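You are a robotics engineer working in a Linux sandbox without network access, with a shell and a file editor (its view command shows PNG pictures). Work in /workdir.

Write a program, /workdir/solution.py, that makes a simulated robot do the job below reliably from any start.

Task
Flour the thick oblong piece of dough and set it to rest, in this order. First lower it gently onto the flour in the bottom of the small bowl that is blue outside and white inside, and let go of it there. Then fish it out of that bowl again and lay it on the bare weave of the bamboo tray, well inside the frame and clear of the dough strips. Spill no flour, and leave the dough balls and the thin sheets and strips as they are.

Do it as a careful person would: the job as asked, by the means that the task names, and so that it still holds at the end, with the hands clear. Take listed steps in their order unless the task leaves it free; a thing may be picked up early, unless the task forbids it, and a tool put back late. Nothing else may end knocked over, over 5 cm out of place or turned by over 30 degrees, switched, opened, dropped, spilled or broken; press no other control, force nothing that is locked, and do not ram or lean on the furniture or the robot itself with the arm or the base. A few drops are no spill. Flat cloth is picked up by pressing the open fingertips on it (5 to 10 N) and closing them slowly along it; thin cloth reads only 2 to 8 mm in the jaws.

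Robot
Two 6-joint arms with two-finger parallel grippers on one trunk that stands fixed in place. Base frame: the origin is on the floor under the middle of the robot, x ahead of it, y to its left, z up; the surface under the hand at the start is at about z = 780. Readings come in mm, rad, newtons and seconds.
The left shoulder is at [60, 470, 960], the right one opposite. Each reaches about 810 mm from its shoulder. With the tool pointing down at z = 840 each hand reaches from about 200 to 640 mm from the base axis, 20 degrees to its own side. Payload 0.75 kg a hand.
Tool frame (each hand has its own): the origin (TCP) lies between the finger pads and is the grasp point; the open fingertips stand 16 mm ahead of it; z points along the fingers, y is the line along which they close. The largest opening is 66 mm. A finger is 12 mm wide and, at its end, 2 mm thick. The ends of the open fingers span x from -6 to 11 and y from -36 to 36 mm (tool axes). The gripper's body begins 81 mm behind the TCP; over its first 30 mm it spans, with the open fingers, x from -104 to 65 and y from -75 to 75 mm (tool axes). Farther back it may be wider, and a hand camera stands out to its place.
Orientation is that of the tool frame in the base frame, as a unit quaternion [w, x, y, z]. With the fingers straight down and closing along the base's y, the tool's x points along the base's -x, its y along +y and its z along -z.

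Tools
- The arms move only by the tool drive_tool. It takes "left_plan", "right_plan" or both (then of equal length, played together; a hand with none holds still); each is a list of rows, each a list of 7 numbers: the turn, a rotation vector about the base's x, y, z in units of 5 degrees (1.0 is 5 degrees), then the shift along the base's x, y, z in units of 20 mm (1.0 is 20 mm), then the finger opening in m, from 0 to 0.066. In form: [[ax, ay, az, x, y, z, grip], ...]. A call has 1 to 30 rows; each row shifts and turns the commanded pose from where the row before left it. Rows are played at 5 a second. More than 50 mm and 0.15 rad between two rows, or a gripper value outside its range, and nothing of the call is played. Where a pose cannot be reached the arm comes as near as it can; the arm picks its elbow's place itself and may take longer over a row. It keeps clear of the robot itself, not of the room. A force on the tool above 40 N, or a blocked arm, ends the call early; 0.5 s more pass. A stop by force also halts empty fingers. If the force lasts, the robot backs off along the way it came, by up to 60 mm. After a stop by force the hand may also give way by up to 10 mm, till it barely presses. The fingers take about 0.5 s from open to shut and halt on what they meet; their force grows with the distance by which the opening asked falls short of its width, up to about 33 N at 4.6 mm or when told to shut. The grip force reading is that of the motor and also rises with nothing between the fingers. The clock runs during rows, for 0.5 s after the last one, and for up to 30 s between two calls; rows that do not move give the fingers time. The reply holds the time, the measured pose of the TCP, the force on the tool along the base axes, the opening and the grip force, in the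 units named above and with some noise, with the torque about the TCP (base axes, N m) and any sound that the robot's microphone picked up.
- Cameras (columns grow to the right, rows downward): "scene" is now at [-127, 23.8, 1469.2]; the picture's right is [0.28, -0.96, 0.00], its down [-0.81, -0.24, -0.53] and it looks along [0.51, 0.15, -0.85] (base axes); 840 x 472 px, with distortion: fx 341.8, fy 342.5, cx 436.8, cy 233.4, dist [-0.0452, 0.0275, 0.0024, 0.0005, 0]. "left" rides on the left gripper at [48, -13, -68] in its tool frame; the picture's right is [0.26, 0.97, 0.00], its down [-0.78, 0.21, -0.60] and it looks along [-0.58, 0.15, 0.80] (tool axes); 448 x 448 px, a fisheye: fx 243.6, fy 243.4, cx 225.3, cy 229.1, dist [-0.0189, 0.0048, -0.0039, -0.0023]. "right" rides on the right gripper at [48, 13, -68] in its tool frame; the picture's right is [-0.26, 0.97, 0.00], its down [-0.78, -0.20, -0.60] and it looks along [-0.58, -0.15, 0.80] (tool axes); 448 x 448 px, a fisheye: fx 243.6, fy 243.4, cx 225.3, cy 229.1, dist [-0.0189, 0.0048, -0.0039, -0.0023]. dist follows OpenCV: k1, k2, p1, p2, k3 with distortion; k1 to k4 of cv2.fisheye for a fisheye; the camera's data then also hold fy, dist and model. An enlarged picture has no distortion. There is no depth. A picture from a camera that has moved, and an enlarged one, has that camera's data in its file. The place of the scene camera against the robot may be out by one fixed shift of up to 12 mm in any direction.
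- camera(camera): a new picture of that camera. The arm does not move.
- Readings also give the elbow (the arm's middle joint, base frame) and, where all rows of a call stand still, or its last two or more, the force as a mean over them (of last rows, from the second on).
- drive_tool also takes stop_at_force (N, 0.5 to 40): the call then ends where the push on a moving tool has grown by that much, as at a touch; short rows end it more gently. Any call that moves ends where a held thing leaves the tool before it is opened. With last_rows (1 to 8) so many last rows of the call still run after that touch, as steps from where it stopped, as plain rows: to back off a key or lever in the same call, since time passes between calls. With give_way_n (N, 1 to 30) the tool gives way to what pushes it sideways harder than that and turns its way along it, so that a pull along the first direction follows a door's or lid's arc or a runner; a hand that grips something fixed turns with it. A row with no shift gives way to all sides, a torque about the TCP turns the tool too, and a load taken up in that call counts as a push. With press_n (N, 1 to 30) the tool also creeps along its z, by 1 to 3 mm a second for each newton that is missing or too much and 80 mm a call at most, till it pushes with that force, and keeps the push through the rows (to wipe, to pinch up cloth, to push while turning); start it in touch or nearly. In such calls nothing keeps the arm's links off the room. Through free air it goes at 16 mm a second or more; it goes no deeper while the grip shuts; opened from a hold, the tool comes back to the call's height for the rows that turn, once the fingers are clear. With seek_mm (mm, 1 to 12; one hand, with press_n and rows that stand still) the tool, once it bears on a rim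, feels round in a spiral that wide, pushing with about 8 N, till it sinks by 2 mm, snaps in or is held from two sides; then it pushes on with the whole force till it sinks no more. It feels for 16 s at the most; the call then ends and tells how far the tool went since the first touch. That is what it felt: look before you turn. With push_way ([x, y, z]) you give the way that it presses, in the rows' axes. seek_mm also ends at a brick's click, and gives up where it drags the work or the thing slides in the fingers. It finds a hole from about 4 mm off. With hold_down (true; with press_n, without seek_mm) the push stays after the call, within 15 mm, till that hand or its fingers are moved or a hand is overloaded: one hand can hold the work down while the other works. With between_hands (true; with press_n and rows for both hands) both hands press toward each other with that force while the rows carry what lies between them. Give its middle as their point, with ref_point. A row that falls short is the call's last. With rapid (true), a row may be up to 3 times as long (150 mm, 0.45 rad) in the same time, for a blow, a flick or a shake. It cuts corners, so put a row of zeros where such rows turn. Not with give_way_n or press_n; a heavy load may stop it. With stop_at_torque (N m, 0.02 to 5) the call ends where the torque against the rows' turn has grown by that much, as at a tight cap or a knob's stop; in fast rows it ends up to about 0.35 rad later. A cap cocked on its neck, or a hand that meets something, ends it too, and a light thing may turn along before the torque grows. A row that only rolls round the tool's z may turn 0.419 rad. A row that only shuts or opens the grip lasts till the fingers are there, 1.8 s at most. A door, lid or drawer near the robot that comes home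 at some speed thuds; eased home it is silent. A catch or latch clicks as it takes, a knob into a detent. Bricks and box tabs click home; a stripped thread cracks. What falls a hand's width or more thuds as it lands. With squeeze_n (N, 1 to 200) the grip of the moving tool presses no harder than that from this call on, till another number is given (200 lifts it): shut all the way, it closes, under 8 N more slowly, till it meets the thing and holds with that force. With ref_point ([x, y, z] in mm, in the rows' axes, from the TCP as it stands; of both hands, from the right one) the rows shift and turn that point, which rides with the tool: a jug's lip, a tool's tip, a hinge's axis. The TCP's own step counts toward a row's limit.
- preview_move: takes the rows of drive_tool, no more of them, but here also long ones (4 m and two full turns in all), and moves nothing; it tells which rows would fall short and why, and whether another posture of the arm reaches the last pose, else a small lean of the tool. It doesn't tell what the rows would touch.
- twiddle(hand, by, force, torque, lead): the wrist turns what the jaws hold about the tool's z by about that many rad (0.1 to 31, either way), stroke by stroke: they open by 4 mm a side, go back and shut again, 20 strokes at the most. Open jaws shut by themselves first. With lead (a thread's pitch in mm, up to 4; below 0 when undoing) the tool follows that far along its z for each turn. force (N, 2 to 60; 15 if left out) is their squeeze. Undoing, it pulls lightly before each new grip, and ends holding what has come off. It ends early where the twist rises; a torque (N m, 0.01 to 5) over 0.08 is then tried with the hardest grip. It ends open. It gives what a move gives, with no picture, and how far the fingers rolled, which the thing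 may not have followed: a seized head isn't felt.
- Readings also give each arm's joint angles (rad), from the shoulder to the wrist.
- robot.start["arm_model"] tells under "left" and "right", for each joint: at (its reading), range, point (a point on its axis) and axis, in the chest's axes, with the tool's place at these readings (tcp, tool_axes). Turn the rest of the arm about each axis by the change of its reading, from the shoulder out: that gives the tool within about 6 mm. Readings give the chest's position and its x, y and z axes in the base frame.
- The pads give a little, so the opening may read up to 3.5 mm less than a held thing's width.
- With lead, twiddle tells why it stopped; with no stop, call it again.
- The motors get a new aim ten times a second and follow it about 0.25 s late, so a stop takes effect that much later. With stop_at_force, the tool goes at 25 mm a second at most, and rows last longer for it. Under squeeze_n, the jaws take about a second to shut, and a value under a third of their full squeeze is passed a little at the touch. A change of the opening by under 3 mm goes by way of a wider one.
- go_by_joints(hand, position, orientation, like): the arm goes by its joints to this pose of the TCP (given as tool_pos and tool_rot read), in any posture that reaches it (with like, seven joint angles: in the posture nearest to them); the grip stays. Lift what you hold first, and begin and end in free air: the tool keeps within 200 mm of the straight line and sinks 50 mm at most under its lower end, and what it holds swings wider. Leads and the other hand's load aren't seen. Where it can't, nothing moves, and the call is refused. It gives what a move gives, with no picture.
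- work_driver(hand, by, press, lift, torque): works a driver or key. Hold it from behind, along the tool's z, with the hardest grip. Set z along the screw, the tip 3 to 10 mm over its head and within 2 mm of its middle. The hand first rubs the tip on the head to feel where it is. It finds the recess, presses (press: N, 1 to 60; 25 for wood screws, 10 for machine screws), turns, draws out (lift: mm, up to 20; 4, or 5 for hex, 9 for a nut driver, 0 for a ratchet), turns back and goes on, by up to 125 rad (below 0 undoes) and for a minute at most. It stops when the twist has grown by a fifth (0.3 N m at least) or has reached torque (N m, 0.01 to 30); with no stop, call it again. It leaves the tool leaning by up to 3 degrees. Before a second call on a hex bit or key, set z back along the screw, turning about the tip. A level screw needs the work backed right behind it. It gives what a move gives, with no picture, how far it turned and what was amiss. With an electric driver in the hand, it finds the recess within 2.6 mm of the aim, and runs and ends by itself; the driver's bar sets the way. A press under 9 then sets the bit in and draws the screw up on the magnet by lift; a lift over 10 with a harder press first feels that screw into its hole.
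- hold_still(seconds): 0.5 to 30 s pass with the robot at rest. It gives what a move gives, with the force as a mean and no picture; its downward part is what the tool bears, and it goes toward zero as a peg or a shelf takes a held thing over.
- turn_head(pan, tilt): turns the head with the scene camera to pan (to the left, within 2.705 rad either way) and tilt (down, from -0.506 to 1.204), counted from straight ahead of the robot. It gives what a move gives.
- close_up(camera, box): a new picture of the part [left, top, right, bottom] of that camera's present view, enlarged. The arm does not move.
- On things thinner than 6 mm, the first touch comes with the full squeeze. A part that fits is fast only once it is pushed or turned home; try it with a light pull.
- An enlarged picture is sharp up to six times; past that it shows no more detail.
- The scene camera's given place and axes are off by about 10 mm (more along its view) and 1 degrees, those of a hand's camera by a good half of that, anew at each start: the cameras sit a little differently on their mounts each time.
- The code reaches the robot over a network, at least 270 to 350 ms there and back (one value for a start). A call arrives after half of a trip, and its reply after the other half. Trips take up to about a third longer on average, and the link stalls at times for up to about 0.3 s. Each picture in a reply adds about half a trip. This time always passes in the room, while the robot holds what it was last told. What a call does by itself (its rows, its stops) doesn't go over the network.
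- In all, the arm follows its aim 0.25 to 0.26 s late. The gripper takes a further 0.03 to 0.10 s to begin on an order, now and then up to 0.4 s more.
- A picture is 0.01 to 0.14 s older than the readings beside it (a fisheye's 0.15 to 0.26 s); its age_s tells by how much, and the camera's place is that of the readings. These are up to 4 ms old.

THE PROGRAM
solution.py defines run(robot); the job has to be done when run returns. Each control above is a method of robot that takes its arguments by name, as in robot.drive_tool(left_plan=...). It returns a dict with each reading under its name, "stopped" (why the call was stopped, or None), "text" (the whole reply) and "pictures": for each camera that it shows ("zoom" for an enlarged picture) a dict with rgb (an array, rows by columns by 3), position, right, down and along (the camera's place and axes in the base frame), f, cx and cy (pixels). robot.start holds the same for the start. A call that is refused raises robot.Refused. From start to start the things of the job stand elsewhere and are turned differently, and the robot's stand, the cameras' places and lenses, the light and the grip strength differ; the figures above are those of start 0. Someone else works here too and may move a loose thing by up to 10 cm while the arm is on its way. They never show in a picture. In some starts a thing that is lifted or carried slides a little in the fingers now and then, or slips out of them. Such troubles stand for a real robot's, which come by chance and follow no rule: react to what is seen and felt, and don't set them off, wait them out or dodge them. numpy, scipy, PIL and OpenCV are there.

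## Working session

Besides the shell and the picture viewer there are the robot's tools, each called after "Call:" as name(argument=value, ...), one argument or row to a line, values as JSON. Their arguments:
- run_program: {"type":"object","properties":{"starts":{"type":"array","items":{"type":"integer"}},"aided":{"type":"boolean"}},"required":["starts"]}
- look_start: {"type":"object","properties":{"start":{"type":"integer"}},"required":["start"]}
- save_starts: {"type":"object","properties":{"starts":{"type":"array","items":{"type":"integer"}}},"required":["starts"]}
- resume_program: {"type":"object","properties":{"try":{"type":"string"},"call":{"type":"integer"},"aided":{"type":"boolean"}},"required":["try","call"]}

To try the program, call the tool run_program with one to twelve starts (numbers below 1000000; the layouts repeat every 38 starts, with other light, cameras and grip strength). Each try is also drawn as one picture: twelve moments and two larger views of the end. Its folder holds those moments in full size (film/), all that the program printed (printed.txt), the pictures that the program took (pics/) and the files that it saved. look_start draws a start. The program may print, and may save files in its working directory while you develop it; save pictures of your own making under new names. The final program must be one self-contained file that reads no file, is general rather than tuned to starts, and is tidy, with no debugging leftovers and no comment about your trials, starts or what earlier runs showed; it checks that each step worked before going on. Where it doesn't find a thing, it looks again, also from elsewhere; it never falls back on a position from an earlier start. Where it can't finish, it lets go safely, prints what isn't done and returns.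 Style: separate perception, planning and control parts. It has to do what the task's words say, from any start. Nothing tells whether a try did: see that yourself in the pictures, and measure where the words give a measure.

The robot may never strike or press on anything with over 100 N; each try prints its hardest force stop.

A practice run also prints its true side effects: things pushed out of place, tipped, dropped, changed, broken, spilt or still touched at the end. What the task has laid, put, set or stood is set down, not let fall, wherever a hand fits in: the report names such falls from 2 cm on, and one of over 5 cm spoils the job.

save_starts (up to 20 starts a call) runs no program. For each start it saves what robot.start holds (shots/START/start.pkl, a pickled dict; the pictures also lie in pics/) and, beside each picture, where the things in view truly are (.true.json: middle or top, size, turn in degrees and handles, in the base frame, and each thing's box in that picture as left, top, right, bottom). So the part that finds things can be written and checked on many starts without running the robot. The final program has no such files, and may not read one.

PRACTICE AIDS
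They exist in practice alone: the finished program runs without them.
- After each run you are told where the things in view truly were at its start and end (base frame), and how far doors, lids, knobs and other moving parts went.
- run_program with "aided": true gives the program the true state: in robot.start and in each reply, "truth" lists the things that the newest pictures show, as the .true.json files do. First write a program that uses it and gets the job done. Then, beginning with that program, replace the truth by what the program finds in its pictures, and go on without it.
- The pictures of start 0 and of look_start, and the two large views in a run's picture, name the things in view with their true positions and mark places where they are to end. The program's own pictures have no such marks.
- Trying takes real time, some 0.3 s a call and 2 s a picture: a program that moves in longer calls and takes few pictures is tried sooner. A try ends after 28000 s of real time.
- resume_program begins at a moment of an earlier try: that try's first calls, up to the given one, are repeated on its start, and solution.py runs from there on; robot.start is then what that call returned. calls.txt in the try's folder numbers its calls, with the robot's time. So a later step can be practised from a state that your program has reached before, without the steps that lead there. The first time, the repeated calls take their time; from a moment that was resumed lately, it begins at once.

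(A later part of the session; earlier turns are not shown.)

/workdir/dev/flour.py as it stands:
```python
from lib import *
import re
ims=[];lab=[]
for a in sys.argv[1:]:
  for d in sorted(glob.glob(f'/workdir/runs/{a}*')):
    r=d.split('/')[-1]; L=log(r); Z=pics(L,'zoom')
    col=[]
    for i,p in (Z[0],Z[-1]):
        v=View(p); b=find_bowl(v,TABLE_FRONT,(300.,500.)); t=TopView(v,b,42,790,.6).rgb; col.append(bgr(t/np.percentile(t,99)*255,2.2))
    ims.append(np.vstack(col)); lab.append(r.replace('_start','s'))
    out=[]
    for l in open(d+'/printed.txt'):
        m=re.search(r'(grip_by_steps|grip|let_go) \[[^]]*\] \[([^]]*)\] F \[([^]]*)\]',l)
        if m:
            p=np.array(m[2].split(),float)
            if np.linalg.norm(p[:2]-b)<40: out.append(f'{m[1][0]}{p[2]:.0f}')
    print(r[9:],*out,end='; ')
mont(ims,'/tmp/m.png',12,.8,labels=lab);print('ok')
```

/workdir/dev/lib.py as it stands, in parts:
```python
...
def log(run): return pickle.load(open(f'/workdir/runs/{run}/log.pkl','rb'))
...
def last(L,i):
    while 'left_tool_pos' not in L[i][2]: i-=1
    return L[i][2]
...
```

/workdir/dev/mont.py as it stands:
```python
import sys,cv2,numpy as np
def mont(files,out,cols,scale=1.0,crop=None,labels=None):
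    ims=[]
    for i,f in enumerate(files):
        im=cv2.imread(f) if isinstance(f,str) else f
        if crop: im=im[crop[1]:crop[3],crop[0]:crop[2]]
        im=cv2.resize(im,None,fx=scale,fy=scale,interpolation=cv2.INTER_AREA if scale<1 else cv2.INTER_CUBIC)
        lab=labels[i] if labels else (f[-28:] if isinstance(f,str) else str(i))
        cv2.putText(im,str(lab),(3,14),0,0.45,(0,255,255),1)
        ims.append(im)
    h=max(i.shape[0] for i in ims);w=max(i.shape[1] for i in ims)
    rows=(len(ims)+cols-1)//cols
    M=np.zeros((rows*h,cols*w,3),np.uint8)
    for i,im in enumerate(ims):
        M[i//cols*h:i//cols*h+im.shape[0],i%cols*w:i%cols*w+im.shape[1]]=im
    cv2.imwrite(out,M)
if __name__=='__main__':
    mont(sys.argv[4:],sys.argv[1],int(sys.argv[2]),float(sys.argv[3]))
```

```bash
cd /workdir/dev; cat lib.py | head -40; python - <<'E'
import pickle
L=pickle.load(open('../runs/096_start280/log.pkl','rb'))
for i in list(range(130,141))+list(range(164,169)):
    n,k,r=L[i]
    kk={a:(len(b),b[0][-1],b[-1][-1]) if 'plan' in a else b for a,b in k.items()}
    print(i,n,kk,r.get('t'),r.get('left_tool_pos'),r.get('left_finger_gap'),r.get('left_finger_force'),r.get('left_force'),r.get('stopped'))
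print(L[133][2]['text'])
print(L[134][2]['text'])
E
sed -n 125,145p ../runs/096_start280/calls.txt | cut -c1-250
```

```text
import glob,pickle,json,sys,time
for f in sorted(glob.glob('/workdir/src/*.py')): exec(open(f).read())
from mont import mont
np.set_printoptions(precision=2,suppress=True,linewidth=200)
def start(s): return pickle.load(open(f'/workdir/shots/{s}/start.pkl','rb'))
def truth(s):
    T={}
    for c in ['scene','left','right']:
        for t in json.load(open(f'/workdir/shots/{s%38}/pics/000_{c}.true.json'))['things']: T.setdefault(t['name'],t)
    return T
def log(run): return pickle.load(open(f'/workdir/runs/{run}/log.pkl','rb'))
def pics(L,cam): return [(i,r['pictures'][cam]) for i,(n,k,r) in enumerate(L) if cam in r.get('pictures',{})]
def pose(r,h):
    q=r[h+'_tool_rot']; return np.array(r[h+'_tool_pos'],float),Rotation.from_quat(list(q[1:])+[q[0]]).as_matrix()
def last(L,i):
    while 'left_tool_pos' not in L[i][2]: i-=1
    return L[i][2]
def bgr(a,g=1): return np.ascontiguousarray((255*(np.clip(a[...,::-1],0,255)/255.)**g).astype(np.uint8))
class _Lk: pass
def hview(L,i):
    """hand view of call i as the program had it"""
    side,p=list(L[i][2]['pictures'].items())[0]
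    lk=_Lk(); lk.readings=L[0][2]; a=Arm(lk,side)
    d=p.get('dbg')
    if d is None:
        d=dict([q['dbg'] for j,q in pics(L,side) if j<i and 'dbg' in q][-1]); d['gap']=last(L,i)[side+'_finger_gap']; d['loaded']=d['gap']<15
    a.camera.error=d['mount']; a.error=HandError(a.shoulder,d['err'])
    return a.view(Shot(p,d['gap'],d['loaded']))
def true(L,i,name='flatt'):
    for j in range(i%len(L),-1,-1):
        for t in L[j][2].get('truth') or []:
            if t['name'].startswith(name): return t
def gray(f,lo,hi): return cv2.applyColorMap(np.clip((f-lo)/(hi-lo)*255,0,255).astype(np.uint8),cv2.COLORMAP_TURBO)
def filepic(path):
    d=json.load(open(path[:-4]+'.json')); d['rgb']=cv2.imread(path)[...,::-1].copy(); return d
130 close_up {'camera': 'scene', 'box': [210, 128, 620, 341]} None None None None None None
131 drive_tool {'left_plan': (6, 0.007, 0.007)} 237.3 [663.2, 413.1, 830.5] 6.9 0.9 [-21.9, 1.9, 1.5] None
132 drive_tool {'left_plan': (2, 0.007, 0.007)} 238.6 [665.1, 412.4, 829.1] 6.9 0.1 [-3.8, 0.1, 3.4] None
133 hold_still {'seconds': 0.5} 240.0 [664.7, 412.5, 828.6] 6.9 0.3 [-3.7, 1.0, 4.3] None
134 drive_tool {'left_plan': (4, 0.003, 0.003), 'squeeze_n': 2.0} 242.2 [663.8, 412.9, 825.3] 0.0 0.0 [-20.7, 1.4, -2.4] stopped in row 4 (left hand): the held thing left the tool; the commanded pose is now the measured one
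135 hold_still {'seconds': 0.5} 243.5 [664.0, 413.0, 825.6] 0.0 0.0 [-17.6, 1.6, -2.3] None
136 hold_still {'seconds': 0.5} 244.8 [664.0, 412.9, 826.1] 0.0 0.1 [-15.4, 1.0, -2.7] None
137 drive_tool {'left_plan': (10, 0.0038, 0.038), 'squeeze_n': 200.0} 295.7 [664.5, 412.9, 827.2] 0.3 0.2 [-14.5, 1.6, -1.3] None
138 drive_tool {'left_plan': (10, 0.004070000000000001, 0.038), 'squeeze_n': 200.0} 341.8 [664.6, 413.4, 826.7] 0.4 0.1 [-7.4, -0.5, 0.4] None
139 drive_tool {'left_plan': (10, 0.0041600000000000005, 0.038), 'squeeze_n': 200.0} 367.9 [663.8, 413.2, 824.7] 37.6 0.0 [18.8, -1.8, 1.6] None
140 drive_tool {'left_plan': (7, 0.038, 0.038)} 370.1 [662.6, 413.7, 915.0] 37.6 0.0 [1.0, 0.3, -6.8] None
164 drive_tool {'left_plan': (7, 0.007, 0.007)} 406.8 [667.2, 419.3, 842.2] 7.1 0.8 [-7.0, 0.1, 3.2] None
165 drive_tool {'left_plan': (2, 0.007, 0.007)} 408.1 [667.1, 419.7, 838.3] 7.1 0.3 [5.0, -0.4, 5.5] None
166 hold_still {'seconds': 0.5} 409.4 [667.0, 419.7, 837.8] 7.1 0.1 [3.0, -0.3, 4.7] None
167 drive_tool {'left_plan': (4, 0.003, 0.003), 'squeeze_n': 2.0} 411.1 [666.2, 419.7, 833.9] 3.2 4.0 [-5.1, 0.6, 2.8] None
168 drive_tool {'left_plan': (2, 0.003, 0.003)} 412.4 [666.5, 420.0, 832.4] 3.2 3.8 [7.2, -0.3, 4.2] None
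t: 240.0
left_tool_pos: [664.7, 412.5, 828.6]
left_tool_rot: [0.064, 0.044, 0.997, -0.021]
left_force: [-3.7, 1.0, 4.3]
left_mean force: [-2.93, 0.49, 4.04]
left_ft_torque: [-0.03, 0.41, -0.04]
left_finger_gap: 6.9
left_finger_force: 0.3
left_joint angles: [0.082, 1.002, 0.0, 0.719, 0.038, 1.292, -0.014]
left_elbow: [342.4, 445.9, 1068.1]
right_tool_pos: [304.2, -561.0, 1074.8]
right_tool_rot: [0.008, -0.004, 1.0, 0.01]
right_force: [-1.8, 1.0, 0.7]
right_mean force: [-1.14, 0.77, -0.03]
right_ft_torque: [0.03, -0.07, -0.02]
right_finger_gap: 65.2
right_finger_force: 0.1
right_joint angles: [-0.375, -0.328, 0.0, 1.861, 0.026, 1.604, -0.384]
right_elbow: [24.6, -454.2, 1263.5]
chest position: [-0.0, -0.2, 959.9]
chest axes: [[1.0, 0.0, 0.0], [0.0, 1.0, 0.0], [0.0, 0.0, 1.0]]
head pan, tilt: [0.099, 0.85]
t: 242.2
left_tool_pos: [663.8, 412.9, 825.3]
left_tool_rot: [0.062, 0.044, 0.997, -0.02]
left_force: [-20.7, 1.4, -2.4]
left_mean force: [1.3, 0.45, 4.41]
left_ft_torque: [0.06, -0.42, 0.02]
left_finger_gap: 0.0
left_finger_force: 0.0
left_joint angles: [0.084, 1.004, 0.0, 0.726, 0.037, 1.286, -0.014]
left_elbow: [342.4, 445.9, 1068.1]
right_tool_pos: [304.2, -561.0, 1074.8]
right_tool_rot: [0.008, -0.004, 1.0, 0.01]
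right_force: [-1.1, 0.0, -0.2]
right_mean force: [-1.33, 0.64, -0.15]
right_ft_torque: [0.02, 0.0, -0.03]
right_finger_gap: 65.2
right_finger_force: 0.1
right_joint angles: [-0.375, -0.328, 0.0, 1.861, 0.026, 1.604, -0.384]
right_elbow: [24.6, -454.2, 1263.5]
left joints allow a turn about the tool's z of: [2.967, -2.967]
chest position: [-0.0, -0.2, 959.9]
chest axes: [[1.0, 0.0, 0.0], [0.0, 1.0, 0.0], [0.0, 0.0, 1.0]]
head pan, tilt: [0.099, 0.85]
stopped in row 4 (left hand): the held thing left the tool; the commanded pose is now the measured one
125 223.6 s drive_tool
126 225.7 s drive_tool
127 227.6 s drive_tool
128 231.1 s drive_tool
129 234.7 s drive_tool
130 235.1 s close_up
131 237.3 s drive_tool
132 238.6 s drive_tool
133 240.0 s hold_still
134 242.2 s drive_tool
135 243.5 s hold_still
136 244.8 s hold_still
137 295.7 s drive_tool
138 341.8 s drive_tool
139 367.9 s drive_tool
140 370.1 s drive_tool
141 373.2 s drive_tool
142 373.6 s close_up
143 377.7 s drive_tool
144 378.0 s camera
145 379.8 s drive_tool
```

```bash
cd /workdir; grep -n -B22 -A12 "Looking again" runs/096_start294/printed.txt | cut -c1-170
```

```text
93-    find_spot [-8.  0.]
94-[68] t132 l [365.9 -22.1 904. ] err [ 2.9  1.8 -0. ] rot [-4.5 -1.5  0.2] hd 90 lean 8 F [-14.  23.  -3.] gap 38.2 0.1
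95-[69] pic ['left']
96-[70] pic ['zoom']
97-    plan_grasp [359.8 -21. ] yaw -85 w 20.3 mid [358.8 -25. ] area 3230
98-[71] t134 l [358.7 -17.4 873.1] err [-1.2  3.6 -0.9] rot [-1.9 -1.9 -0.1] hd 95 lean 4 F [-2.  5.  2.] gap 38.2 0.0
99-[72] pic ['left']
100-[73] pic ['zoom']
101-    plan_grasp [359.9 -20.9] yaw -85 w 22.3 mid [359.6 -23. ] area 3086
102-[74] t137 l [357.1 -17.  833.2] err [-2.7  3.9 -6.8] rot [-0.5  0.3  0.3] hd 95 lean 3 F [-8. 11.  1.] gap 38.2 0.0
103-[75] t138 l [359.5 -17.2 815.1] err [-0.4  3.7 -2.9] rot [ 0.6 -0.1  0.1] hd 95 lean 1 F [-12.  21.   1.] gap 38.2 0.1
104-[76] t140 sink [4.] [360.7 -19.5 814.2] F [ 2. -3.  5.] gap 38.2 0.1
105-[77] t141 sink [4.] [360.9 -20.2 811.8] F [ 1. -1.  4.] gap 38.2 0.0
106-[78] t142 sink [4.] [360.7 -20.3 807.8] F [ 4. -4.  6.] gap 38.2 0.1
107-[79] t143 sink [2.8] [360.7 -20.3 805.5] F [ 3. -4.  5.] gap 38.2 0.0
108-[84] t151 grip_by_steps [] [359.6 -18.6 798.4] F [ 3. -4.  2.] gap 5.3 5.4
109-[86] t154 l [360.2 -16.4 843.2] err [ 0.5  2.2 -1.8] rot [-0.1  0.6  0.1] hd 95 lean 2 F [ 15. -26.  -3.] gap 6.5 0.6
110-[87] t156 l [359.7 -15.3 869.9] err [-0.4  1.1 -4.1] rot [-1.2 -0.6  0. ] hd 95 lean 3 F [ 0. -0. -8.] gap 6.6 0.6
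111-    yaw_for 170
112-    detour [423.  336.1]
113-[88] t160 l [424.7 334.5 890.7] err [ 1.7 -1.6 16.7] rot [ 1.9 -1.6 -0.3] hd 159 lean 3 F [15. -7. -2.] gap 6.6 0.9
114-[92] t168 l [642.4 391.6 864.5] err [-0.3  1.3 -9.5] rot [-0.9 -2.8  0.4] hd 170 lean 8 F [-24.   4.  -2.] gap 1.8 0.1
115:Looking again, since the left hand has lost the dough.
116-[93] t171 let_go [38.] [643.3 392.8 863.7] F [-22.   4.  -2.] gap 38.2 0.0
117-[94] t172 l [638.5 393.2 885.4] err [ -4.7   0.4 -22.6] rot [-0.1  0.5 -0. ] hd 170 lean 8 F [11. -2. -5.] gap 38.2 0.0
118-[95] t175 l [ 306.1  557.8 1060.3] err [ 6.2 -2.3 20.2] rot [ 0.1 -2.4 -0.3] hd 180 lean 2 F [12.  3.  5.] gap 38.2 0.0
119-[96] pic ['zoom']
120-    site_at Site(place=array([658.6, 391.4]), z=789.0, in_bowl=False, crease=None)
121-    plan_grasp [658.  395.9] yaw 162 w 34.1 mid [658.6 391.4] area 4418
122-    tray_site Site(place=array([650.7, 390.4]), z=789.0, in_bowl=False, crease=None)
123-[97] t180 l [649.7 391.4 909.9] err [ -0.9   1.  -14.1] rot [-0.5 -5.3  0.4] hd 173 lean 12 F [-28.   3.  -4.] gap 65.4 0.0
124-[98] pic ['left']
125-    find_spot [-8.  0.]
126-[99] t181 l [659.5 390.7 904.3] err [ 0.8 -0.7  0.3] rot [-1.4 -5.1  0.2] hd 162 lean 15 F [-11.   1.   2.] gap 65.4 0.0
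127-[100] pic ['left']
```

```bash
cd /workdir/dev; ls ../runs/096_start294 ../runs/096_start294/film; python - <<'E'
import pickle
L=pickle.load(open('../runs/096_start294/log.pkl','rb'))
for i in list(range(78,95)):
    n,k,r=L[i]
    kk={a:(len(b),b[0][-1],b[-1][-1]) if 'plan' in a else b for a,b in k.items()}
    print(i,n,kk,r.get('t'),r.get('left_tool_pos'),r.get('left_finger_gap'),r.get('left_finger_force'),r.get('left_force'),r.get('stopped'))
print(L[89][2]['text'][-300:])
print(L[91][2]['text'][-300:])
E
sed -n 128,175p ../runs/096_start294/printed.txt | cut -c1-170
```

```text
../runs/096_start294:
calls.txt
film
film.png
log.pkl
pics
printed.txt
solution.py
tops.pkl

../runs/096_start294/film:
00_0s.png
01_13s.png
02_33s.png
03_53s.png
04_72s.png
05_88s.png
06_99s.png
07_127s.png
08_150s.png
09_180s.png
10_201s.png
11_225s.png
78 drive_tool {'left_plan': (2, 0.038, 0.038)} 142.1 [360.8, -20.7, 824.6] 38.2 0.1 [3.7, -4.0, 5.9] None
79 drive_tool {'left_plan': (1, 0.038, 0.038)} 143.1 [360.8, -20.7, 822.3] 38.2 0.0 [2.6, -3.5, 5.3] None
80 drive_tool {'left_plan': (5, 0.03382, 0.0171), 'squeeze_n': 200.0} 145.1 [360.1, -19.2, 815.7] 17.4 0.1 [0.0, 1.0, 2.6] None
81 drive_tool {'left_plan': (1, 0.0135, 0.0135), 'squeeze_n': 200.0} 146.9 [360.0, -19.3, 815.6] 11.7 1.3 [-7.8, 14.8, 1.0] None
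82 drive_tool {'left_plan': (1, 0.0099, 0.0099), 'squeeze_n': 200.0} 148.6 [360.0, -19.4, 815.6] 10.3 1.8 [-8.4, 14.4, -0.3] None
83 drive_tool {'left_plan': (1, 0.0063, 0.0063), 'squeeze_n': 200.0} 149.8 [359.9, -19.2, 815.4] 5.6 6.3 [3.1, -4.6, 2.2] None
84 drive_tool {'left_plan': (1, 0.0063, 0.0063)} 150.9 [359.8, -19.1, 815.2] 5.3 5.4 [3.3, -3.7, 2.0] None
85 drive_tool {'left_plan': (7, 0.0063, 0.0063)} 153.2 [360.7, -17.1, 859.8] 6.5 0.2 [17.4, -28.5, -2.5] None
86 hold_still {'seconds': 0.5} 154.5 [360.6, -16.8, 860.0] 6.5 0.6 [14.8, -25.6, -2.8] None
87 drive_tool {'left_plan': (3, 0.0063, 0.0063)} 156.1 [360.0, -15.4, 886.8] 6.6 0.6 [0.0, -0.1, -8.0] None
88 drive_tool {'left_plan': (15, 0.0063, 0.0063)} 160.0 [425.1, 333.4, 907.5] 6.6 0.9 [15.3, -6.7, -2.3] None
89 drive_tool {'left_plan': (10, 0.0063, 0.0063)} 163.3 [639.7, 392.4, 881.2] 6.9 0.0 [-26.0, 2.7, -0.5] None
90 hold_still {'seconds': 0.5} 164.6 [640.0, 392.4, 881.3] 6.9 0.2 [-23.2, 3.5, 0.1] None
91 drive_tool {'left_plan': (4, 0.003, 0.003), 'squeeze_n': 2.0} 166.7 [641.1, 391.6, 881.2] 1.8 0.1 [-27.9, 3.0, -2.3] None
92 hold_still {'seconds': 0.5} 168.0 [641.2, 391.7, 881.3] 1.8 0.1 [-24.3, 3.5, -1.7] None
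93 drive_tool {'left_plan': (10, 0.00542, 0.038), 'squeeze_n': 200.0} 170.8 [642.0, 392.8, 880.5] 38.2 0.0 [-22.5, 3.7, -1.5] None
94 drive_tool {'left_plan': (3, 0.038, 0.038)} 172.3 [637.4, 393.2, 902.2] 38.2 0.0 [11.4, -1.9, -5.3] None

right_joint angles: [-0.267, -0.286, 0.0, 1.861, -0.105, 1.635, -0.36]
right_elbow: [34.8, -466.6, 1263.0]
left joints allow a turn about the tool's z of: [2.967, -2.967]
chest position: [-0.1, 0.1, 960.1]
chest axes: [[1.0, 0.0, 0.0], [0.0, 1.0, 0.0], [0.0, 0.0, 1.0]]
head pan, tilt: [0.101, 0.85]

right_joint angles: [-0.267, -0.286, 0.0, 1.861, -0.105, 1.635, -0.36]
right_elbow: [34.8, -466.6, 1263.0]
left joints allow a turn about the tool's z of: [2.967, -2.967]
chest position: [-0.1, 0.1, 960.1]
chest axes: [[1.0, 0.0, 0.0], [0.0, 1.0, 0.0], [0.0, 0.0, 1.0]]
head pan, tilt: [0.101, 0.85]
    plan_grasp [638.4 386.6] yaw 172 w 21.6 mid [642.5 386.7] area 3495
[101] t184 l [637.5 387.8 874.2] err [-0.9  1.2  0.2] rot [-0.2 -3.1 -0.3] hd 172 lean 7 F [-14.   3.  -0.] gap 65.4 0.1
[102] pic ['left']
    plan_grasp [639.4 388.3] yaw 172 w 22.4 mid [643.5 388.5] area 3661
[103] t186 l [635.1 387.6 836.4] err [-4.3 -0.7 -2.6] rot [-0.6 -1.2  0.1] hd 172 lean 5 F [ 5. -2.  6.] gap 65.4 0.1
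[104] pic ['left']
    plan_grasp [638.8 388.6] yaw 168 w 22.2 mid [642.8 388.2] area 3618
[105] t187 l [635.7 389.  814.7] err [-3.1  0.3 -4.3] rot [0.1 0.3 0.3] hd 168 lean 4 F [-27.   3.   1.] gap 65.4 0.1
[106] pic ['left']
    plan_grasp [640.1 389.1] yaw 166 w 22.8 mid [643.9 387.9] area 3617
[107] t190 l [641.9 388.2 803.8] err [ 1.8 -0.9 -0.2] rot [-0.5 -0.4 -0.5] hd 166 lean 5 F [1. 0. 4.] gap 38.0 0.1
[108] t192 sink [4.] [642.3 388.  802.2] F [ 8. -0.  4.] gap 38.0 0.0
[109] t193 sink [4.] [642.3 387.8 798.8] F [-4.  0.  5.] gap 38.0 0.0
[110] t194 sink [4.] [642.4 388.1 795.2] F [ 7. -2.  5.] gap 38.0 0.0
[111] t195 sink [2.2] [642.3 388.1 793.3] F [ 2. -0.  4.] gap 38.0 0.0
[113] t199 grip [11.] [640.9 389.2 789.7] F [-22.   3.   2.] gap 7.8 1.4
[114] t201 l [640.7 388.1 828.9] err [-0.3 -1.  -2.1] rot [-0.3 -0.4  0.1] hd 166 lean 5 F [15. -2. -4.] gap 7.6 1.5
[115] t203 l [645.7 387.6 876.6] err [ 5.1 -0.6  2.6] rot [-0.3 -3.8 -0.1] hd 166 lean 9 F [-0.  1. -9.] gap 7.6 1.9
    yaw_for 170
    detour [642.7 390.4]
[116] t204 l [645.5 390.9 880.1] err [2.8 0.5 6.1] rot [-0.8 -8.9  0.2] hd 172 lean 9 F [ 6. -1. -5.] gap 7.6 0.8
[117] t205 l [643.6 389.6 879.1] err [ 0.9 -0.8  5.1] rot [-0.4 -3.6 -0. ] hd 170 lean 9 F [30. -5.  2.] gap 7.6 1.0
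[118] pic ['zoom']
    lies_as_before True
[119] t208 l [638.7 391.6 813.8] err [-4.   1.2  0.8] rot [-0.3 -0.5  0.1] hd 170 lean 6 F [ 5. -1.  5.] gap 7.6 0.8
[120] t209 sink [4.] [637.8 391.8 808.6] F [-3. -0.  4.] gap 7.6 1.2
[121] t210 sink [4.] [638.  392.  804.4] F [-4. -1.  3.] gap 7.6 1.1
[122] t212 sink [4.] [638.8 391.8 800.8] F [ 1. -1.  4.] gap 7.6 1.3
[123] t213 sink [3.8] [638.8 391.7 797.9] F [ 5. -1.  5.] gap 7.6 0.8
[124] t217 let_go [66.] [637.2 391.6 794.5] F [-10.   1.   3.] gap 66.1 0.0
[125] t220 l [638.2 392.5 872.8] err [ 1.1  0.9 -1.2] rot [-0.1 -1.3  0.1] hd 170 lean 6 F [ 9. -1. -6.] gap 66.1 0.1
[126] t221 l [637.8 392.5 906.6] err [-0.4 -0.  -1.4] rot [-0.5 -2.7  0. ] hd 170 lean 9 F [ 0. -0. -8.] gap 66.1 0.1
[127] t224 l [ 302.6  559.2 1057.1] err [ 2.7 -0.9 17. ] rot [ 0.2 -1.3  0. ] hd -180 lean 1 F [11.  3.  5.] gap 66.1 0.0
[128] pic ['zoom']
    site_at Site(place=array([657.1, 393.1]), z=789.0, in_bowl=False, crease=None)
    plan_grasp [654.4 398.7] yaw 166 w 30.6 mid [657.1 393.1] area 4372
Done: the floured dough rests on the tray's bare weave.
```

```bash
cd /workdir/dev; cat gf.py; python gf.py 096; python flour.py 096; python cr.py 096
```

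```text
from lib import *
for a in sys.argv[1:]:
  for d in sorted(glob.glob(f'/workdir/runs/{a}*')):
    r=d.split('/')[-1]; L=log(r); out=[]; cur=[]; h=None
    for i,(n,k,rep) in enumerate(L):
        if n!='drive_tool': continue
        h='left' if 'left_plan' in k else 'right'; g=k[h+'_plan'][-1][6]*1000
        if g<12: cur.append((rep[h+'_finger_gap'],rep[h+'_finger_force'],g))
        elif cur: out.append(cur); cur=[]
    print(r,len(out),' | '.join(f'{c[0][0]:.1f}>{c[-1][0]:.1f}' for c in out[:-1]),'||',' '.join(f"{g:.1f}/{f:.1f}{'*' if a<6 else ''}" for g,f,a in out[-1][:6]))
096_start254 3 10.0>9.7 | 13.8>6.6 || 10.2/0.2 5.9/2.4 5.9/2.2 5.9/1.8 5.9/2.2 5.9/1.9
096_start266 3 12.2>11.5 | 11.3>11.1 || 10.1/1.8 3.2/17.4 6.1/0.3 6.1/0.7 6.1/0.9 6.1/1.3
096_start267 2 11.9>11.6 || 10.1/1.0 3.5/14.6 6.2/0.9 6.3/1.4 6.3/1.0 6.4/1.2
096_start271 2 10.7>10.7 || 12.7/0.4 6.0/1.5 6.0/1.7 6.0/1.7 6.0/1.6 5.9/2.6
096_start272 3 10.0>9.5 | 9.2>7.1 || 9.0/0.1 6.6/1.4 6.6/2.3 6.3/1.7 6.3/1.5 6.3/1.3
096_start274 3 6.3>6.6 | 11.6>6.5 || 9.7/0.3 6.6/0.6 6.6/0.4 6.6/1.2 6.6/0.5 6.6/0.5
096_start277 2 6.9>7.0 || 9.7/0.0 7.0/0.7 5.9/0.4 6.0/1.4 6.0/1.4 6.0/1.6
096_start278 2 13.8>9.4 || 8.9/0.2 5.8/1.3 5.8/1.1 5.8/1.4 5.8/1.4 5.8/1.6
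096_start280 4 7.2>7.1 | 8.9>5.9 | 11.2>0.0 || 13.6/0.0 7.1/1.0 7.1/1.0 7.1/0.7 7.1/0.8 7.1/1.1
096_start285 3 12.3>8.3 | 8.4>6.9 || 11.0/0.6 7.4/1.7 7.1/1.5 7.1/1.9 7.1/1.9 7.1/1.1
096_start290 3 11.1>10.9 | 11.3>10.9 || 9.3/1.6 6.8/0.3 6.1/0.3 6.2/0.9 6.2/1.5 6.2/0.7
096_start294 3 11.1>11.0 | 10.3>1.8 || 11.5/0.2 7.8/1.4 7.6/1.5 7.6/1.9 7.6/0.8 7.6/1.0
254 l802 g801; 266 l803 g802; 267 l798 g802; 271 l800 g798; 272 l801 g803; 274 l801 g802; 277 l799 g802; 278 l799 g800; 280 l803 g802; 285 l803 g802; 290 l801 g803; 294 l801 g798; ok
096_start254 l l moments [ 0.  -0.5  4.3] narrow [ 0.  -0.3 -2. ] done [ 2.4 -0.   0. ] z 802 801
096_start266 l l moments [ 3.8 -0.1  8.4] narrow [-0.5  2.9 -1. ] done [ 7.5 -0.4  0. ] z 803 802
096_start267 r l moments [-8.1 -3.   2.2] narrow [-8.1 -2.  -1. ] done [-9.4 -1.5  0. ] z 798 802
096_start271 r l moments [-8.8  2.2  2.6] narrow [-6.6 -1.3 -6. ] done [-12.9   0.    0. ] z 800 798
096_start272 l l moments [ 2.  -0.8  2.2] narrow [ 1.9 -0.  -4. ] done [ 3.8 -2.4  0. ] z 801 803
096_start274 r l moments [-4.9 -0.5  2.9] narrow [-4.8 -0.6 -1. ] done [-5.4 -0.9  0. ] z 801 802
096_start277 r l moments [-7.2 -1.   1.9] narrow [-7.3 -0.4  3. ] done [-9.5 -0.7  0. ] z 799 802
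096_start278 r l moments [-3.4 -1.   1.9] narrow [-1.4 -2.5 -4. ] done [-6.1 -0.8 -1. ] z 799 800
096_start280 r r moments [-2.6  0.4 -4.8] narrow [-2.6  0.6  0. ] done [-0.7 -0.7  0. ] z 803 802
096_start285 r r moments [ 0.5 -3.7 -0.4] narrow [ 0.5 -3.6 -1. ] done [4.3 0.5 0. ] z 803 802
096_start290 l l moments [2.5 0.6 5.1] narrow [ 2.3  0.6 -3. ] done [ 0.2 -0.4  0. ] z 801 803
096_start294 r l moments [-3.8 -0.5  2.9] narrow [-5.7  1.1 -1. ] done [-6.1 -0.4  0. ] z 801 798
```

```bash
cd /workdir/dev; cat > tg.py <<'E'
from lib import *
for d in sorted(glob.glob('/workdir/runs/*')):
    r=d.split('/')[-1]
    if int(r[:3])<int(sys.argv[1]): continue
    try: L=log(r)
    except Exception: continue
    prev=None
    for i,(n,k,rep) in enumerate(L):
        if n!='drive_tool': continue
        h='left' if 'left_plan' in k else 'right'; g=k[h+'_plan'][-1][6]*1000
        if g<4 and prev is not None and prev>4:
            b=last(L,i-1)
            after=[(last(L,j)[h+'_finger_gap'],last(L,j)[h+'_finger_force']) for j in range(i,min(i+4,len(L)))]
            before=[(last(L,j)[h+'_finger_gap'],last(L,j)[h+'_finger_force']) for j in range(max(0,i-5),i)]
            print(r,i,f'z{b[h+"_tool_pos"][2]-16:.0f} asked {prev:.1f}',' '.join(f'{a}/{f}' for a,f in before),'->',' '.join(f'{a}/{f}' for a,f in after),'STOP' if rep['stopped'] else '')
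        prev=g
E
python tg.py 50; grep -l "lost the dough" ../runs/*/printed.txt
```

```text
051_start7 5 z780 asked 14.0 65.5/0.0 65.5/0.0 65.5/0.0 14.3/0.0 14.4/0.1 -> 10.5/2.8 10.4/2.0 10.4/2.7 10.4/1.8 
051_start7 41 z797 asked 10.0 30.2/0.1 30.2/0.1 30.2/0.0 30.2/0.0 13.4/0.0 -> 4.4/5.1 4.5/2.4 4.5/2.4 4.5/3.1 STOP
054_start10 32 z783 asked 14.0 65.5/0.1 64.9/0.0 64.8/0.1 17.5/0.1 14.7/0.4 -> 12.1/1.1 12.1/1.0 12.0/1.2 12.0/1.4 
054_start10 76 z798 asked 17.0 54.7/0.1 54.7/0.0 54.7/0.0 54.7/0.0 16.9/0.4 -> 10.9/1.2 10.8/1.3 6.6/2.7 6.7/2.4 
054_start11 32 z781 asked 14.0 65.4/0.1 65.5/0.1 65.5/0.0 13.7/0.0 13.8/0.0 -> 7.7/3.9 7.7/2.8 7.6/2.7 7.6/2.6 
054_start11 70 z780 asked 14.0 38.0/0.0 37.4/0.1 37.1/0.0 37.0/0.1 15.3/4.9 -> 5.7/3.3 6.1/3.5 6.1/3.6 5.8/3.7 
054_start11 107 z780 asked 14.0 38.2/0.0 37.8/0.0 37.6/0.1 37.6/0.0 15.8/5.3 -> 4.4/3.9 5.3/3.9 5.3/4.0 5.2/3.5 
054_start11 144 z780 asked 14.0 37.7/0.1 37.5/0.0 38.6/2.0 38.6/1.6 16.0/6.5 -> 3.7/16.6 4.3/3.9 4.3/4.2 4.3/4.0 
054_start11 190 z803 asked 17.0 38.1/0.2 38.1/0.0 38.1/0.0 38.1/0.1 17.4/0.1 -> 1.5/32.3 3.8/3.3 3.8/3.3 3.8/3.6 
054_start24 33 z780 asked 14.0 65.2/0.1 65.2/0.1 39.1/1.4 39.9/1.0 12.9/3.2 -> 13.3/1.8 13.1/1.0 13.1/1.5 9.5/3.4 
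054_start24 75 z779 asked 14.0 37.8/0.1 37.8/0.0 38.0/0.6 38.0/0.4 14.9/2.9 -> 14.9/3.2 1.5/29.7 3.8/2.9 3.8/3.5 
054_start24 111 z800 asked 17.0 38.2/0.0 38.2/0.0 38.2/0.0 38.2/0.1 17.4/0.0 -> 5.3/1.9 5.3/1.1 5.4/1.6 5.4/1.6 
054_start3 33 z780 asked 14.0 65.9/0.1 65.9/0.2 65.9/0.0 13.3/0.0 13.4/0.1 -> 10.2/1.7 10.1/2.0 10.1/1.9 10.1/1.6 
054_start3 74 z781 asked 14.0 38.3/0.0 38.3/0.0 38.3/0.6 38.2/0.4 14.6/4.5 -> 14.5/4.0 2.0/32.4 3.9/3.3 4.0/3.5 
054_start3 111 z802 asked 17.0 37.9/0.1 37.9/0.0 37.9/0.0 37.9/0.1 16.7/0.1 -> 4.6/3.6 4.5/3.1 4.5/3.9 4.5/2.9 
054_start6 33 z781 asked 14.0 66.2/0.2 65.9/0.1 65.6/0.0 65.6/0.1 14.5/4.9 -> 14.4/2.9 14.2/1.2 14.2/1.4 14.2/1.3 
054_start6 71 z779 asked 14.0 65.7/0.0 44.2/0.1 44.2/0.0 44.2/0.0 13.6/1.1 -> 13.6/1.7 9.8/2.4 9.7/2.3 9.5/1.8 
054_start6 105 z801 asked 17.0 43.6/0.1 43.6/0.1 43.6/0.0 43.6/0.2 17.7/0.2 -> 7.1/3.9 6.8/3.3 6.7/2.4 6.7/2.6 
054_start7 33 z780 asked 14.0 65.5/0.1 65.3/0.1 65.3/0.0 17.4/0.0 14.7/0.2 -> 11.0/2.0 10.9/2.1 10.9/1.9 10.9/1.7 
054_start7 79 z801 asked 17.0 54.7/0.1 54.7/0.0 54.7/0.1 54.7/0.1 16.8/0.5 -> 10.4/1.9 10.4/1.2 10.4/1.7 10.3/1.1 
055_start0 35 z781 asked 14.0 66.0/0.1 66.0/0.3 66.0/0.1 16.5/0.5 13.7/0.2 -> 7.2/3.8 6.9/2.7 6.9/2.8 6.9/3.0 
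055_start0 75 z780 asked 19.0 38.0/0.0 38.0/0.0 38.0/0.1 38.0/0.0 19.1/0.1 -> 2.6/29.6 4.1/3.7 4.1/3.2 4.1/3.7 
055_start0 111 z799 asked 17.0 38.0/0.0 38.0/0.1 38.0/0.0 38.0/0.0 17.2/0.2 -> 5.5/2.2 5.5/1.9 5.1/1.9 5.1/1.6 
055_start19 35 z781 asked 14.0 65.5/0.0 65.6/0.1 65.5/0.0 13.8/1.4 13.8/0.5 -> 8.0/3.3 7.9/2.8 7.8/2.7 7.8/3.3 
055_start19 69 z802 asked 17.0 37.7/0.1 37.7/0.0 37.7/0.1 37.7/0.0 17.0/0.0 -> 8.1/1.8 7.8/1.7 7.8/1.7 7.8/1.4 
055_start19 110 z777 asked 19.0 40.9/0.0 40.9/0.1 40.9/0.0 40.9/0.2 19.1/0.2 -> 4.3/16.0 5.0/3.3 5.0/3.3 5.0/3.4 
055_start24 31 z780 asked 14.0 65.8/0.0 65.8/0.1 65.8/0.0 65.8/0.0 13.4/0.1 -> 10.9/3.2 10.9/2.1 10.9/1.6 10.6/1.4 
055_start24 70 z779 asked 19.0 39.3/0.1 39.3/0.0 39.3/0.0 39.3/0.1 19.2/0.1 -> 11.1/1.4 11.0/1.2 11.0/1.2 11.0/1.3 
055_start24 105 z799 asked 17.0 43.1/0.0 43.1/0.1 43.1/0.1 43.1/0.0 17.1/0.1 -> 11.0/1.5 6.5/3.7 6.1/3.0 6.2/2.6 
055_start25 30 z781 asked 14.0 66.0/0.1 66.0/0.0 66.0/0.1 66.0/0.1 14.0/7.6 -> 9.8/9.8 4.8/4.1 4.8/4.0 4.8/3.1 
055_start25 70 z782 asked 19.0 37.7/0.1 37.7/0.0 37.7/0.1 37.7/0.0 19.0/1.2 -> 7.2/3.0 6.5/1.6 6.5/1.9 6.5/1.5 
055_start25 104 z802 asked 17.0 37.6/0.0 37.6/0.1 37.6/0.0 37.6/0.0 17.0/0.1 -> 5.5/2.8 5.4/3.0 5.4/2.9 5.4/2.8 
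055_start26 39 z780 asked 14.0 65.6/0.1 65.7/0.1 66.0/0.7 66.0/1.1 15.4/10.2 -> 15.4/2.5 14.6/1.4 14.6/0.7 14.6/0.8 
055_start26 80 z778 asked 19.0 44.8/0.1 44.8/0.0 44.8/0.0 21.9/0.1 19.4/0.1 -> 10.1/1.7 10.0/1.9 10.0/2.1 10.0/1.7 
055_start26 113 z796 asked 17.0 42.7/0.0 42.7/0.1 42.7/0.1 42.7/0.1 16.8/0.1 -> 11.0/1.2 11.0/1.3 11.0/1.7 11.0/1.6 
055_start33 31 z780 asked 14.0 66.2/0.1 65.4/0.1 65.4/0.1 65.2/0.0 14.2/5.1 -> 12.7/2.3 12.4/1.7 12.4/1.7 12.4/1.3 
055_start33 71 z778 asked 19.0 41.2/0.1 41.2/0.1 41.2/0.0 41.2/0.1 19.0/0.1 -> 10.8/2.0 10.9/1.8 10.8/2.3 10.8/1.8 
055_start33 104 z799 asked 17.0 49.5/0.0 49.5/0.0 49.5/0.0 49.5/0.1 16.9/0.2 -> 10.5/1.0 4.0/4.5 2.6/0.0 38.3/0.0 
055_start33 125 z793 asked 17.0 44.5/0.1 44.5/0.1 44.5/0.1 44.5/0.0 16.5/0.1 -> 4.8/3.6 4.9/2.9 4.9/3.2 4.9/2.7 
055_start37 34 z781 asked 14.0 66.2/0.1 66.2/0.1 66.2/0.1 17.3/0.9 12.2/2.0 -> 11.9/1.1 11.9/1.4 11.9/1.3 11.9/1.2 
055_start37 71 z779 asked 19.0 65.4/0.1 41.6/0.1 41.6/0.0 41.6/0.0 18.8/0.0 -> 10.3/1.8 10.4/1.4 10.4/1.1 10.4/2.0 
055_start37 106 z798 asked 17.0 45.2/0.1 45.2/0.1 45.2/0.1 45.2/0.1 17.7/0.5 -> 10.7/1.9 6.8/3.5 6.7/3.3 6.5/2.7 
061_start77 31 z780 asked 14.0 65.9/0.1 65.9/0.0 65.9/0.1 65.9/0.1 14.6/1.9 -> 11.0/0.4 11.0/0.2 6.8/3.3 6.7/3.3 STOP
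061_start77 87 z801 asked 17.0 46.1/0.0 46.1/0.0 46.1/0.0 46.1/0.0 17.4/0.5 -> 7.8/1.6 7.7/1.8 7.7/1.8 7.7/1.8 
061_start78 32 z781 asked 14.0 65.5/0.0 65.5/0.1 41.8/3.6 39.7/0.0 13.2/2.0 -> 10.8/2.4 10.8/2.1 10.8/1.3 10.7/2.1 
061_start78 77 z801 asked 17.0 45.4/0.0 45.4/0.0 45.4/0.1 45.4/0.0 16.7/0.5 -> 10.3/1.5 10.3/1.5 10.2/1.3 3.6/5.6 
061_start80 31 z782 asked 14.0 65.8/0.1 65.1/0.0 64.9/0.1 64.8/0.0 14.9/3.5 -> 14.3/3.3 13.8/0.9 13.8/1.5 13.7/0.9 
061_start80 77 z802 asked 17.0 54.4/0.1 54.4/0.0 54.4/0.0 54.4/0.2 17.7/0.1 -> 11.5/1.6 11.4/1.3 11.4/1.1 7.7/2.3 
061_start81 35 z780 asked 14.0 65.9/0.0 65.9/0.1 65.9/0.0 13.8/0.7 13.7/0.2 -> 10.7/1.8 10.6/1.7 10.4/1.7 10.4/1.2 
061_start81 79 z798 asked 17.0 50.1/0.0 50.1/0.1 50.1/0.0 50.1/0.0 16.9/0.0 -> 11.0/1.7 10.9/1.3 10.9/1.3 10.9/1.6 
061_start84 32 z781 asked 14.0 66.1/0.2 66.1/0.1 66.1/0.0 13.8/0.2 13.8/0.1 -> 10.2/1.8 10.1/1.1 10.1/1.5 10.1/1.6 
061_start84 70 z784 asked 19.0 40.5/0.1 40.5/0.0 40.5/0.0 40.5/0.1 18.7/0.1 -> 9.4/2.5 9.3/2.1 9.3/2.0 9.3/2.0 
061_start84 102 z803 asked 17.0 45.1/0.1 45.1/0.0 45.1/0.0 45.1/0.0 17.4/0.2 -> 7.3/3.1 7.2/2.5 7.2/2.4 7.2/2.4 
061_start85 31 z780 asked 14.0 66.0/0.1 66.0/0.1 66.0/0.0 66.0/0.0 13.1/4.7 -> 5.2/6.0 5.3/3.4 5.3/3.4 5.2/3.3 
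061_start85 79 z802 asked 17.0 37.7/0.1 37.7/0.1 37.7/0.0 37.7/0.2 16.9/0.0 -> 3.4/6.3 3.8/4.3 3.9/3.8 3.9/3.1 STOP
061_start88 33 z781 asked 14.0 65.5/0.0 65.3/0.0 65.3/0.1 17.0/0.7 14.0/1.3 -> 14.0/1.7 10.8/2.3 10.7/1.9 10.6/2.3 
061_start88 79 z800 asked 17.0 47.3/0.2 47.3/0.1 47.3/0.0 47.3/0.1 17.3/0.3 -> 10.9/1.9 10.9/1.4 10.8/1.4 10.8/1.4 
061_start89 30 z779 asked 14.0 66.1/0.1 66.1/0.0 66.1/0.1 66.1/0.1 14.1/4.6 -> 10.5/2.7 10.4/1.5 10.4/2.7 10.3/1.5 
061_start89 75 z794 asked 17.0 54.8/0.2 54.8/0.0 54.8/0.0 54.8/0.1 17.2/0.0 -> 9.9/1.7 9.6/1.5 9.6/1.7 9.6/1.9 
061_start90 38 z781 asked 14.0 65.4/0.1 65.4/0.0 65.3/0.0 13.5/0.0 13.9/0.1 -> 10.0/1.7 9.6/1.6 9.6/1.4 9.6/1.8 
061_start90 83 z800 asked 17.0 37.8/0.1 37.8/0.1 37.8/0.1 37.8/0.1 17.1/0.5 -> 3.3/18.7 8.0/4.2 2.4/0.0 37.3/0.1 
061_start90 104 z796 asked 17.0 47.5/0.0 47.5/0.1 47.5/0.1 47.5/0.0 17.1/0.0 -> 5.7/2.7 5.2/2.2 5.2/2.1 5.2/2.6 
061_start90 134 z784 asked 19.0 38.3/0.0 38.3/0.1 38.3/0.1 38.3/0.2 19.1/0.1 -> 1.5/24.9 3.2/5.0 4.0/1.9 4.3/2.8 
061_start91 31 z780 asked 14.0 66.4/0.1 65.7/0.1 65.4/0.1 65.4/0.0 13.1/5.9 -> 7.3/4.1 7.0/3.4 6.9/2.9 6.9/2.5 
061_start91 66 z783 asked 19.0 37.5/0.0 37.5/0.0 37.5/0.0 37.5/0.1 18.4/0.1 -> 2.6/24.4 4.3/3.9 4.3/3.8 4.3/4.0 
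061_start91 100 z782 asked 19.0 38.5/0.1 38.5/0.0 38.5/0.0 38.5/0.1 19.2/0.0 -> 1.3/27.5 3.8/4.0 3.8/4.3 3.8/4.4 STOP
061_start91 136 z783 asked 19.0 39.5/0.2 39.5/0.1 39.5/0.0 39.5/0.1 19.2/0.7 -> 2.8/2.1 3.1/3.1 3.1/2.3 3.2/2.8 STOP
061_start91 186 z799 asked 17.0 43.1/0.0 43.1/0.0 43.1/0.1 43.1/0.1 17.5/0.0 -> 5.4/1.1 5.3/1.6 5.3/1.7 5.3/1.8 
061_start92 33 z780 asked 14.0 65.9/0.3 66.0/0.4 66.0/0.8 66.0/0.9 15.3/4.5 -> 15.3/1.8 14.5/0.8 14.4/0.8 14.4/0.6 
061_start92 79 z796 asked 17.0 55.0/0.0 55.0/0.1 55.0/0.2 55.0/0.1 17.0/0.1 -> 9.8/2.7 9.6/2.2 9.6/1.6 9.5/1.7 
061_start93 34 z781 asked 14.0 65.7/0.0 65.2/0.0 65.2/0.1 13.7/0.5 13.8/0.5 -> 9.8/2.0 9.7/1.2 9.7/1.1 9.7/1.4 
061_start93 78 z800 asked 17.0 54.2/0.1 54.2/0.1 54.2/0.0 54.2/0.1 17.3/0.2 -> 10.8/1.9 10.8/1.1 10.8/0.8 6.2/2.8 
062_start18 31 z780 asked 14.0 65.7/0.1 65.8/0.9 65.8/1.0 16.7/0.0 11.6/2.5 -> 11.6/0.9 11.5/0.8 11.5/1.8 11.5/0.8 
062_start18 54 z781 asked 19.0 42.5/0.0 42.5/0.1 42.5/0.2 42.5/0.0 18.7/0.1 -> 12.4/1.0 9.4/2.3 9.2/2.5 9.2/2.3 
062_start18 98 z799 asked 17.0 53.3/0.1 53.3/0.0 53.3/0.0 53.3/0.0 17.2/0.0 -> 6.8/2.5 6.8/2.3 6.8/2.2 6.4/1.4 
062_start20 30 z780 asked 14.0 65.7/0.0 65.4/0.0 65.3/0.0 65.2/0.0 13.0/2.3 -> 14.1/1.5 5.7/4.5 5.0/4.2 5.0/3.4 
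062_start20 64 z801 asked 17.0 38.2/0.0 38.2/0.0 38.2/0.1 38.2/0.0 16.9/0.0 -> 5.7/3.7 5.8/2.8 5.8/2.8 5.8/3.0 
062_start20 98 z801 asked 17.0 38.2/0.1 38.2/0.1 38.2/0.1 38.2/0.2 16.5/0.2 -> 6.2/2.2 6.2/1.7 6.1/2.4 6.1/1.9 
062_start21 38 z780 asked 14.0 65.2/0.0 65.1/0.1 65.1/0.0 13.2/0.0 14.1/0.1 -> 10.0/1.8 10.0/1.5 9.9/1.5 9.9/1.9 
062_start21 84 z807 asked 17.0 38.4/0.0 38.4/0.2 38.4/0.0 38.4/0.1 17.5/0.2 -> 9.9/1.3 3.3/3.9 3.8/4.1 3.6/4.5 
062_start21 115 z780 asked 14.0 54.2/0.1 54.0/0.0 54.0/0.0 53.9/0.1 13.0/4.9 -> 14.6/3.2 1.2/31.1 3.5/3.6 3.8/3.7 
062_start22 32 z780 asked 14.0 65.9/0.1 65.9/0.1 65.9/0.1 65.9/0.0 14.5/4.2 -> 14.4/3.8 9.9/2.0 9.8/1.7 9.8/1.8 
062_start22 75 z801 asked 17.0 52.5/0.0 52.5/0.1 52.5/0.0 52.5/0.0 16.6/0.3 -> 7.6/3.7 7.1/2.8 7.1/2.6 7.0/2.2 
062_start22 100 z790 asked 19.0 38.2/0.0 38.2/0.0 38.2/0.0 38.2/0.1 19.4/0.0 -> 4.4/4.1 4.6/4.2 4.6/4.2 4.6/4.4 
062_start23 32 z780 asked 14.0 65.5/0.0 65.7/0.1 65.8/0.8 17.0/0.3 14.5/0.5 -> 4.6/5.8 5.2/4.3 5.1/4.0 5.1/4.1 
062_start23 55 z783 asked 19.0 38.2/0.0 38.2/0.1 38.2/0.1 38.2/0.0 19.2/0.1 -> 3.7/4.9 3.2/4.9 2.8/3.3 3.3/4.4 
062_start23 103 z796 asked 17.0 38.2/0.0 38.2/0.1 38.2/0.1 38.2/0.0 16.7/0.0 -> 5.1/2.1 5.0/2.3 5.0/2.6 4.9/2.1 
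062_start27 33 z779 asked 14.0 66.0/0.1 66.0/0.0 17.1/0.0 6.5/7.0 14.2/0.0 -> 8.2/2.5 8.1/1.9 8.1/2.2 8.1/2.2 
062_start27 62 z782 asked 19.0 38.2/0.0 38.2/0.1 38.2/0.0 38.2/0.1 19.1/0.1 -> 8.6/1.9 8.5/1.7 8.5/2.2 8.5/2.0 
062_start27 108 z802 asked 17.0 49.0/0.0 49.0/0.1 49.0/0.1 49.0/0.0 16.9/0.5 -> 5.7/4.0 5.3/3.7 5.3/3.7 5.2/3.5 
062_start27 131 z784 asked 19.0 38.2/0.0 38.2/0.1 38.2/0.0 38.2/0.1 19.3/0.3 -> 4.1/3.1 4.3/2.8 4.3/3.2 4.3/3.0 STOP
064_start114 111 z812 asked 7.0 38.0/0.0 38.0/0.0 16.8/0.0 7.3/0.4 7.3/0.3 -> 4.6/2.4 4.6/2.8 4.6/2.9 4.6/3.0 
075_start236 128 z814 asked 6.3 6.7/0.9 6.7/0.9 6.7/0.5 6.7/0.4 6.7/0.3 -> 4.5/2.5 4.5/2.2 4.5/2.8 4.5/2.7 
075_start242 120 z881 asked 7.0 6.8/1.0 6.8/0.5 6.8/0.5 6.8/0.2 6.8/0.3 -> 4.0/3.5 4.0/3.6 4.0/3.2 4.0/3.2 
075_start252 121 z879 asked 6.3 6.3/0.0 6.4/1.1 6.4/0.5 6.4/0.4 6.4/0.4 -> 0.9/27.8 3.4/1.9 3.4/2.8 3.4/2.5 STOP
096_start280 134 z813 asked 7.0 6.9/0.6 6.9/0.6 6.9/0.9 6.9/0.1 6.9/0.3 -> 0.0/0.0 0.0/0.0 0.0/0.1 0.3/0.2 STOP
096_start280 167 z822 asked 7.0 7.1/1.1 7.1/1.1 7.1/0.8 7.1/0.3 7.1/0.1 -> 3.2/4.0 3.2/3.8 3.2/3.5 3.2/3.9 
096_start294 91 z865 asked 6.3 6.5/0.6 6.6/0.6 6.6/0.9 6.9/0.0 6.9/0.2 -> 1.8/0.1 1.8/0.1 38.2/0.0 38.2/0.0 
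../runs/055_start33/printed.txt
../runs/061_start90/printed.txt
../runs/062_start18/printed.txt
../runs/062_start20/printed.txt
../runs/062_start21/printed.txt
../runs/062_start22/printed.txt
../runs/062_start23/printed.txt
../runs/062_start27/printed.txt
../runs/065_start158/printed.txt
../runs/065_start177/printed.txt
../runs/066_start199/printed.txt
../runs/066_start218/printed.txt
../runs/096_start280/printed.txt
../runs/096_start294/printed.txt
```

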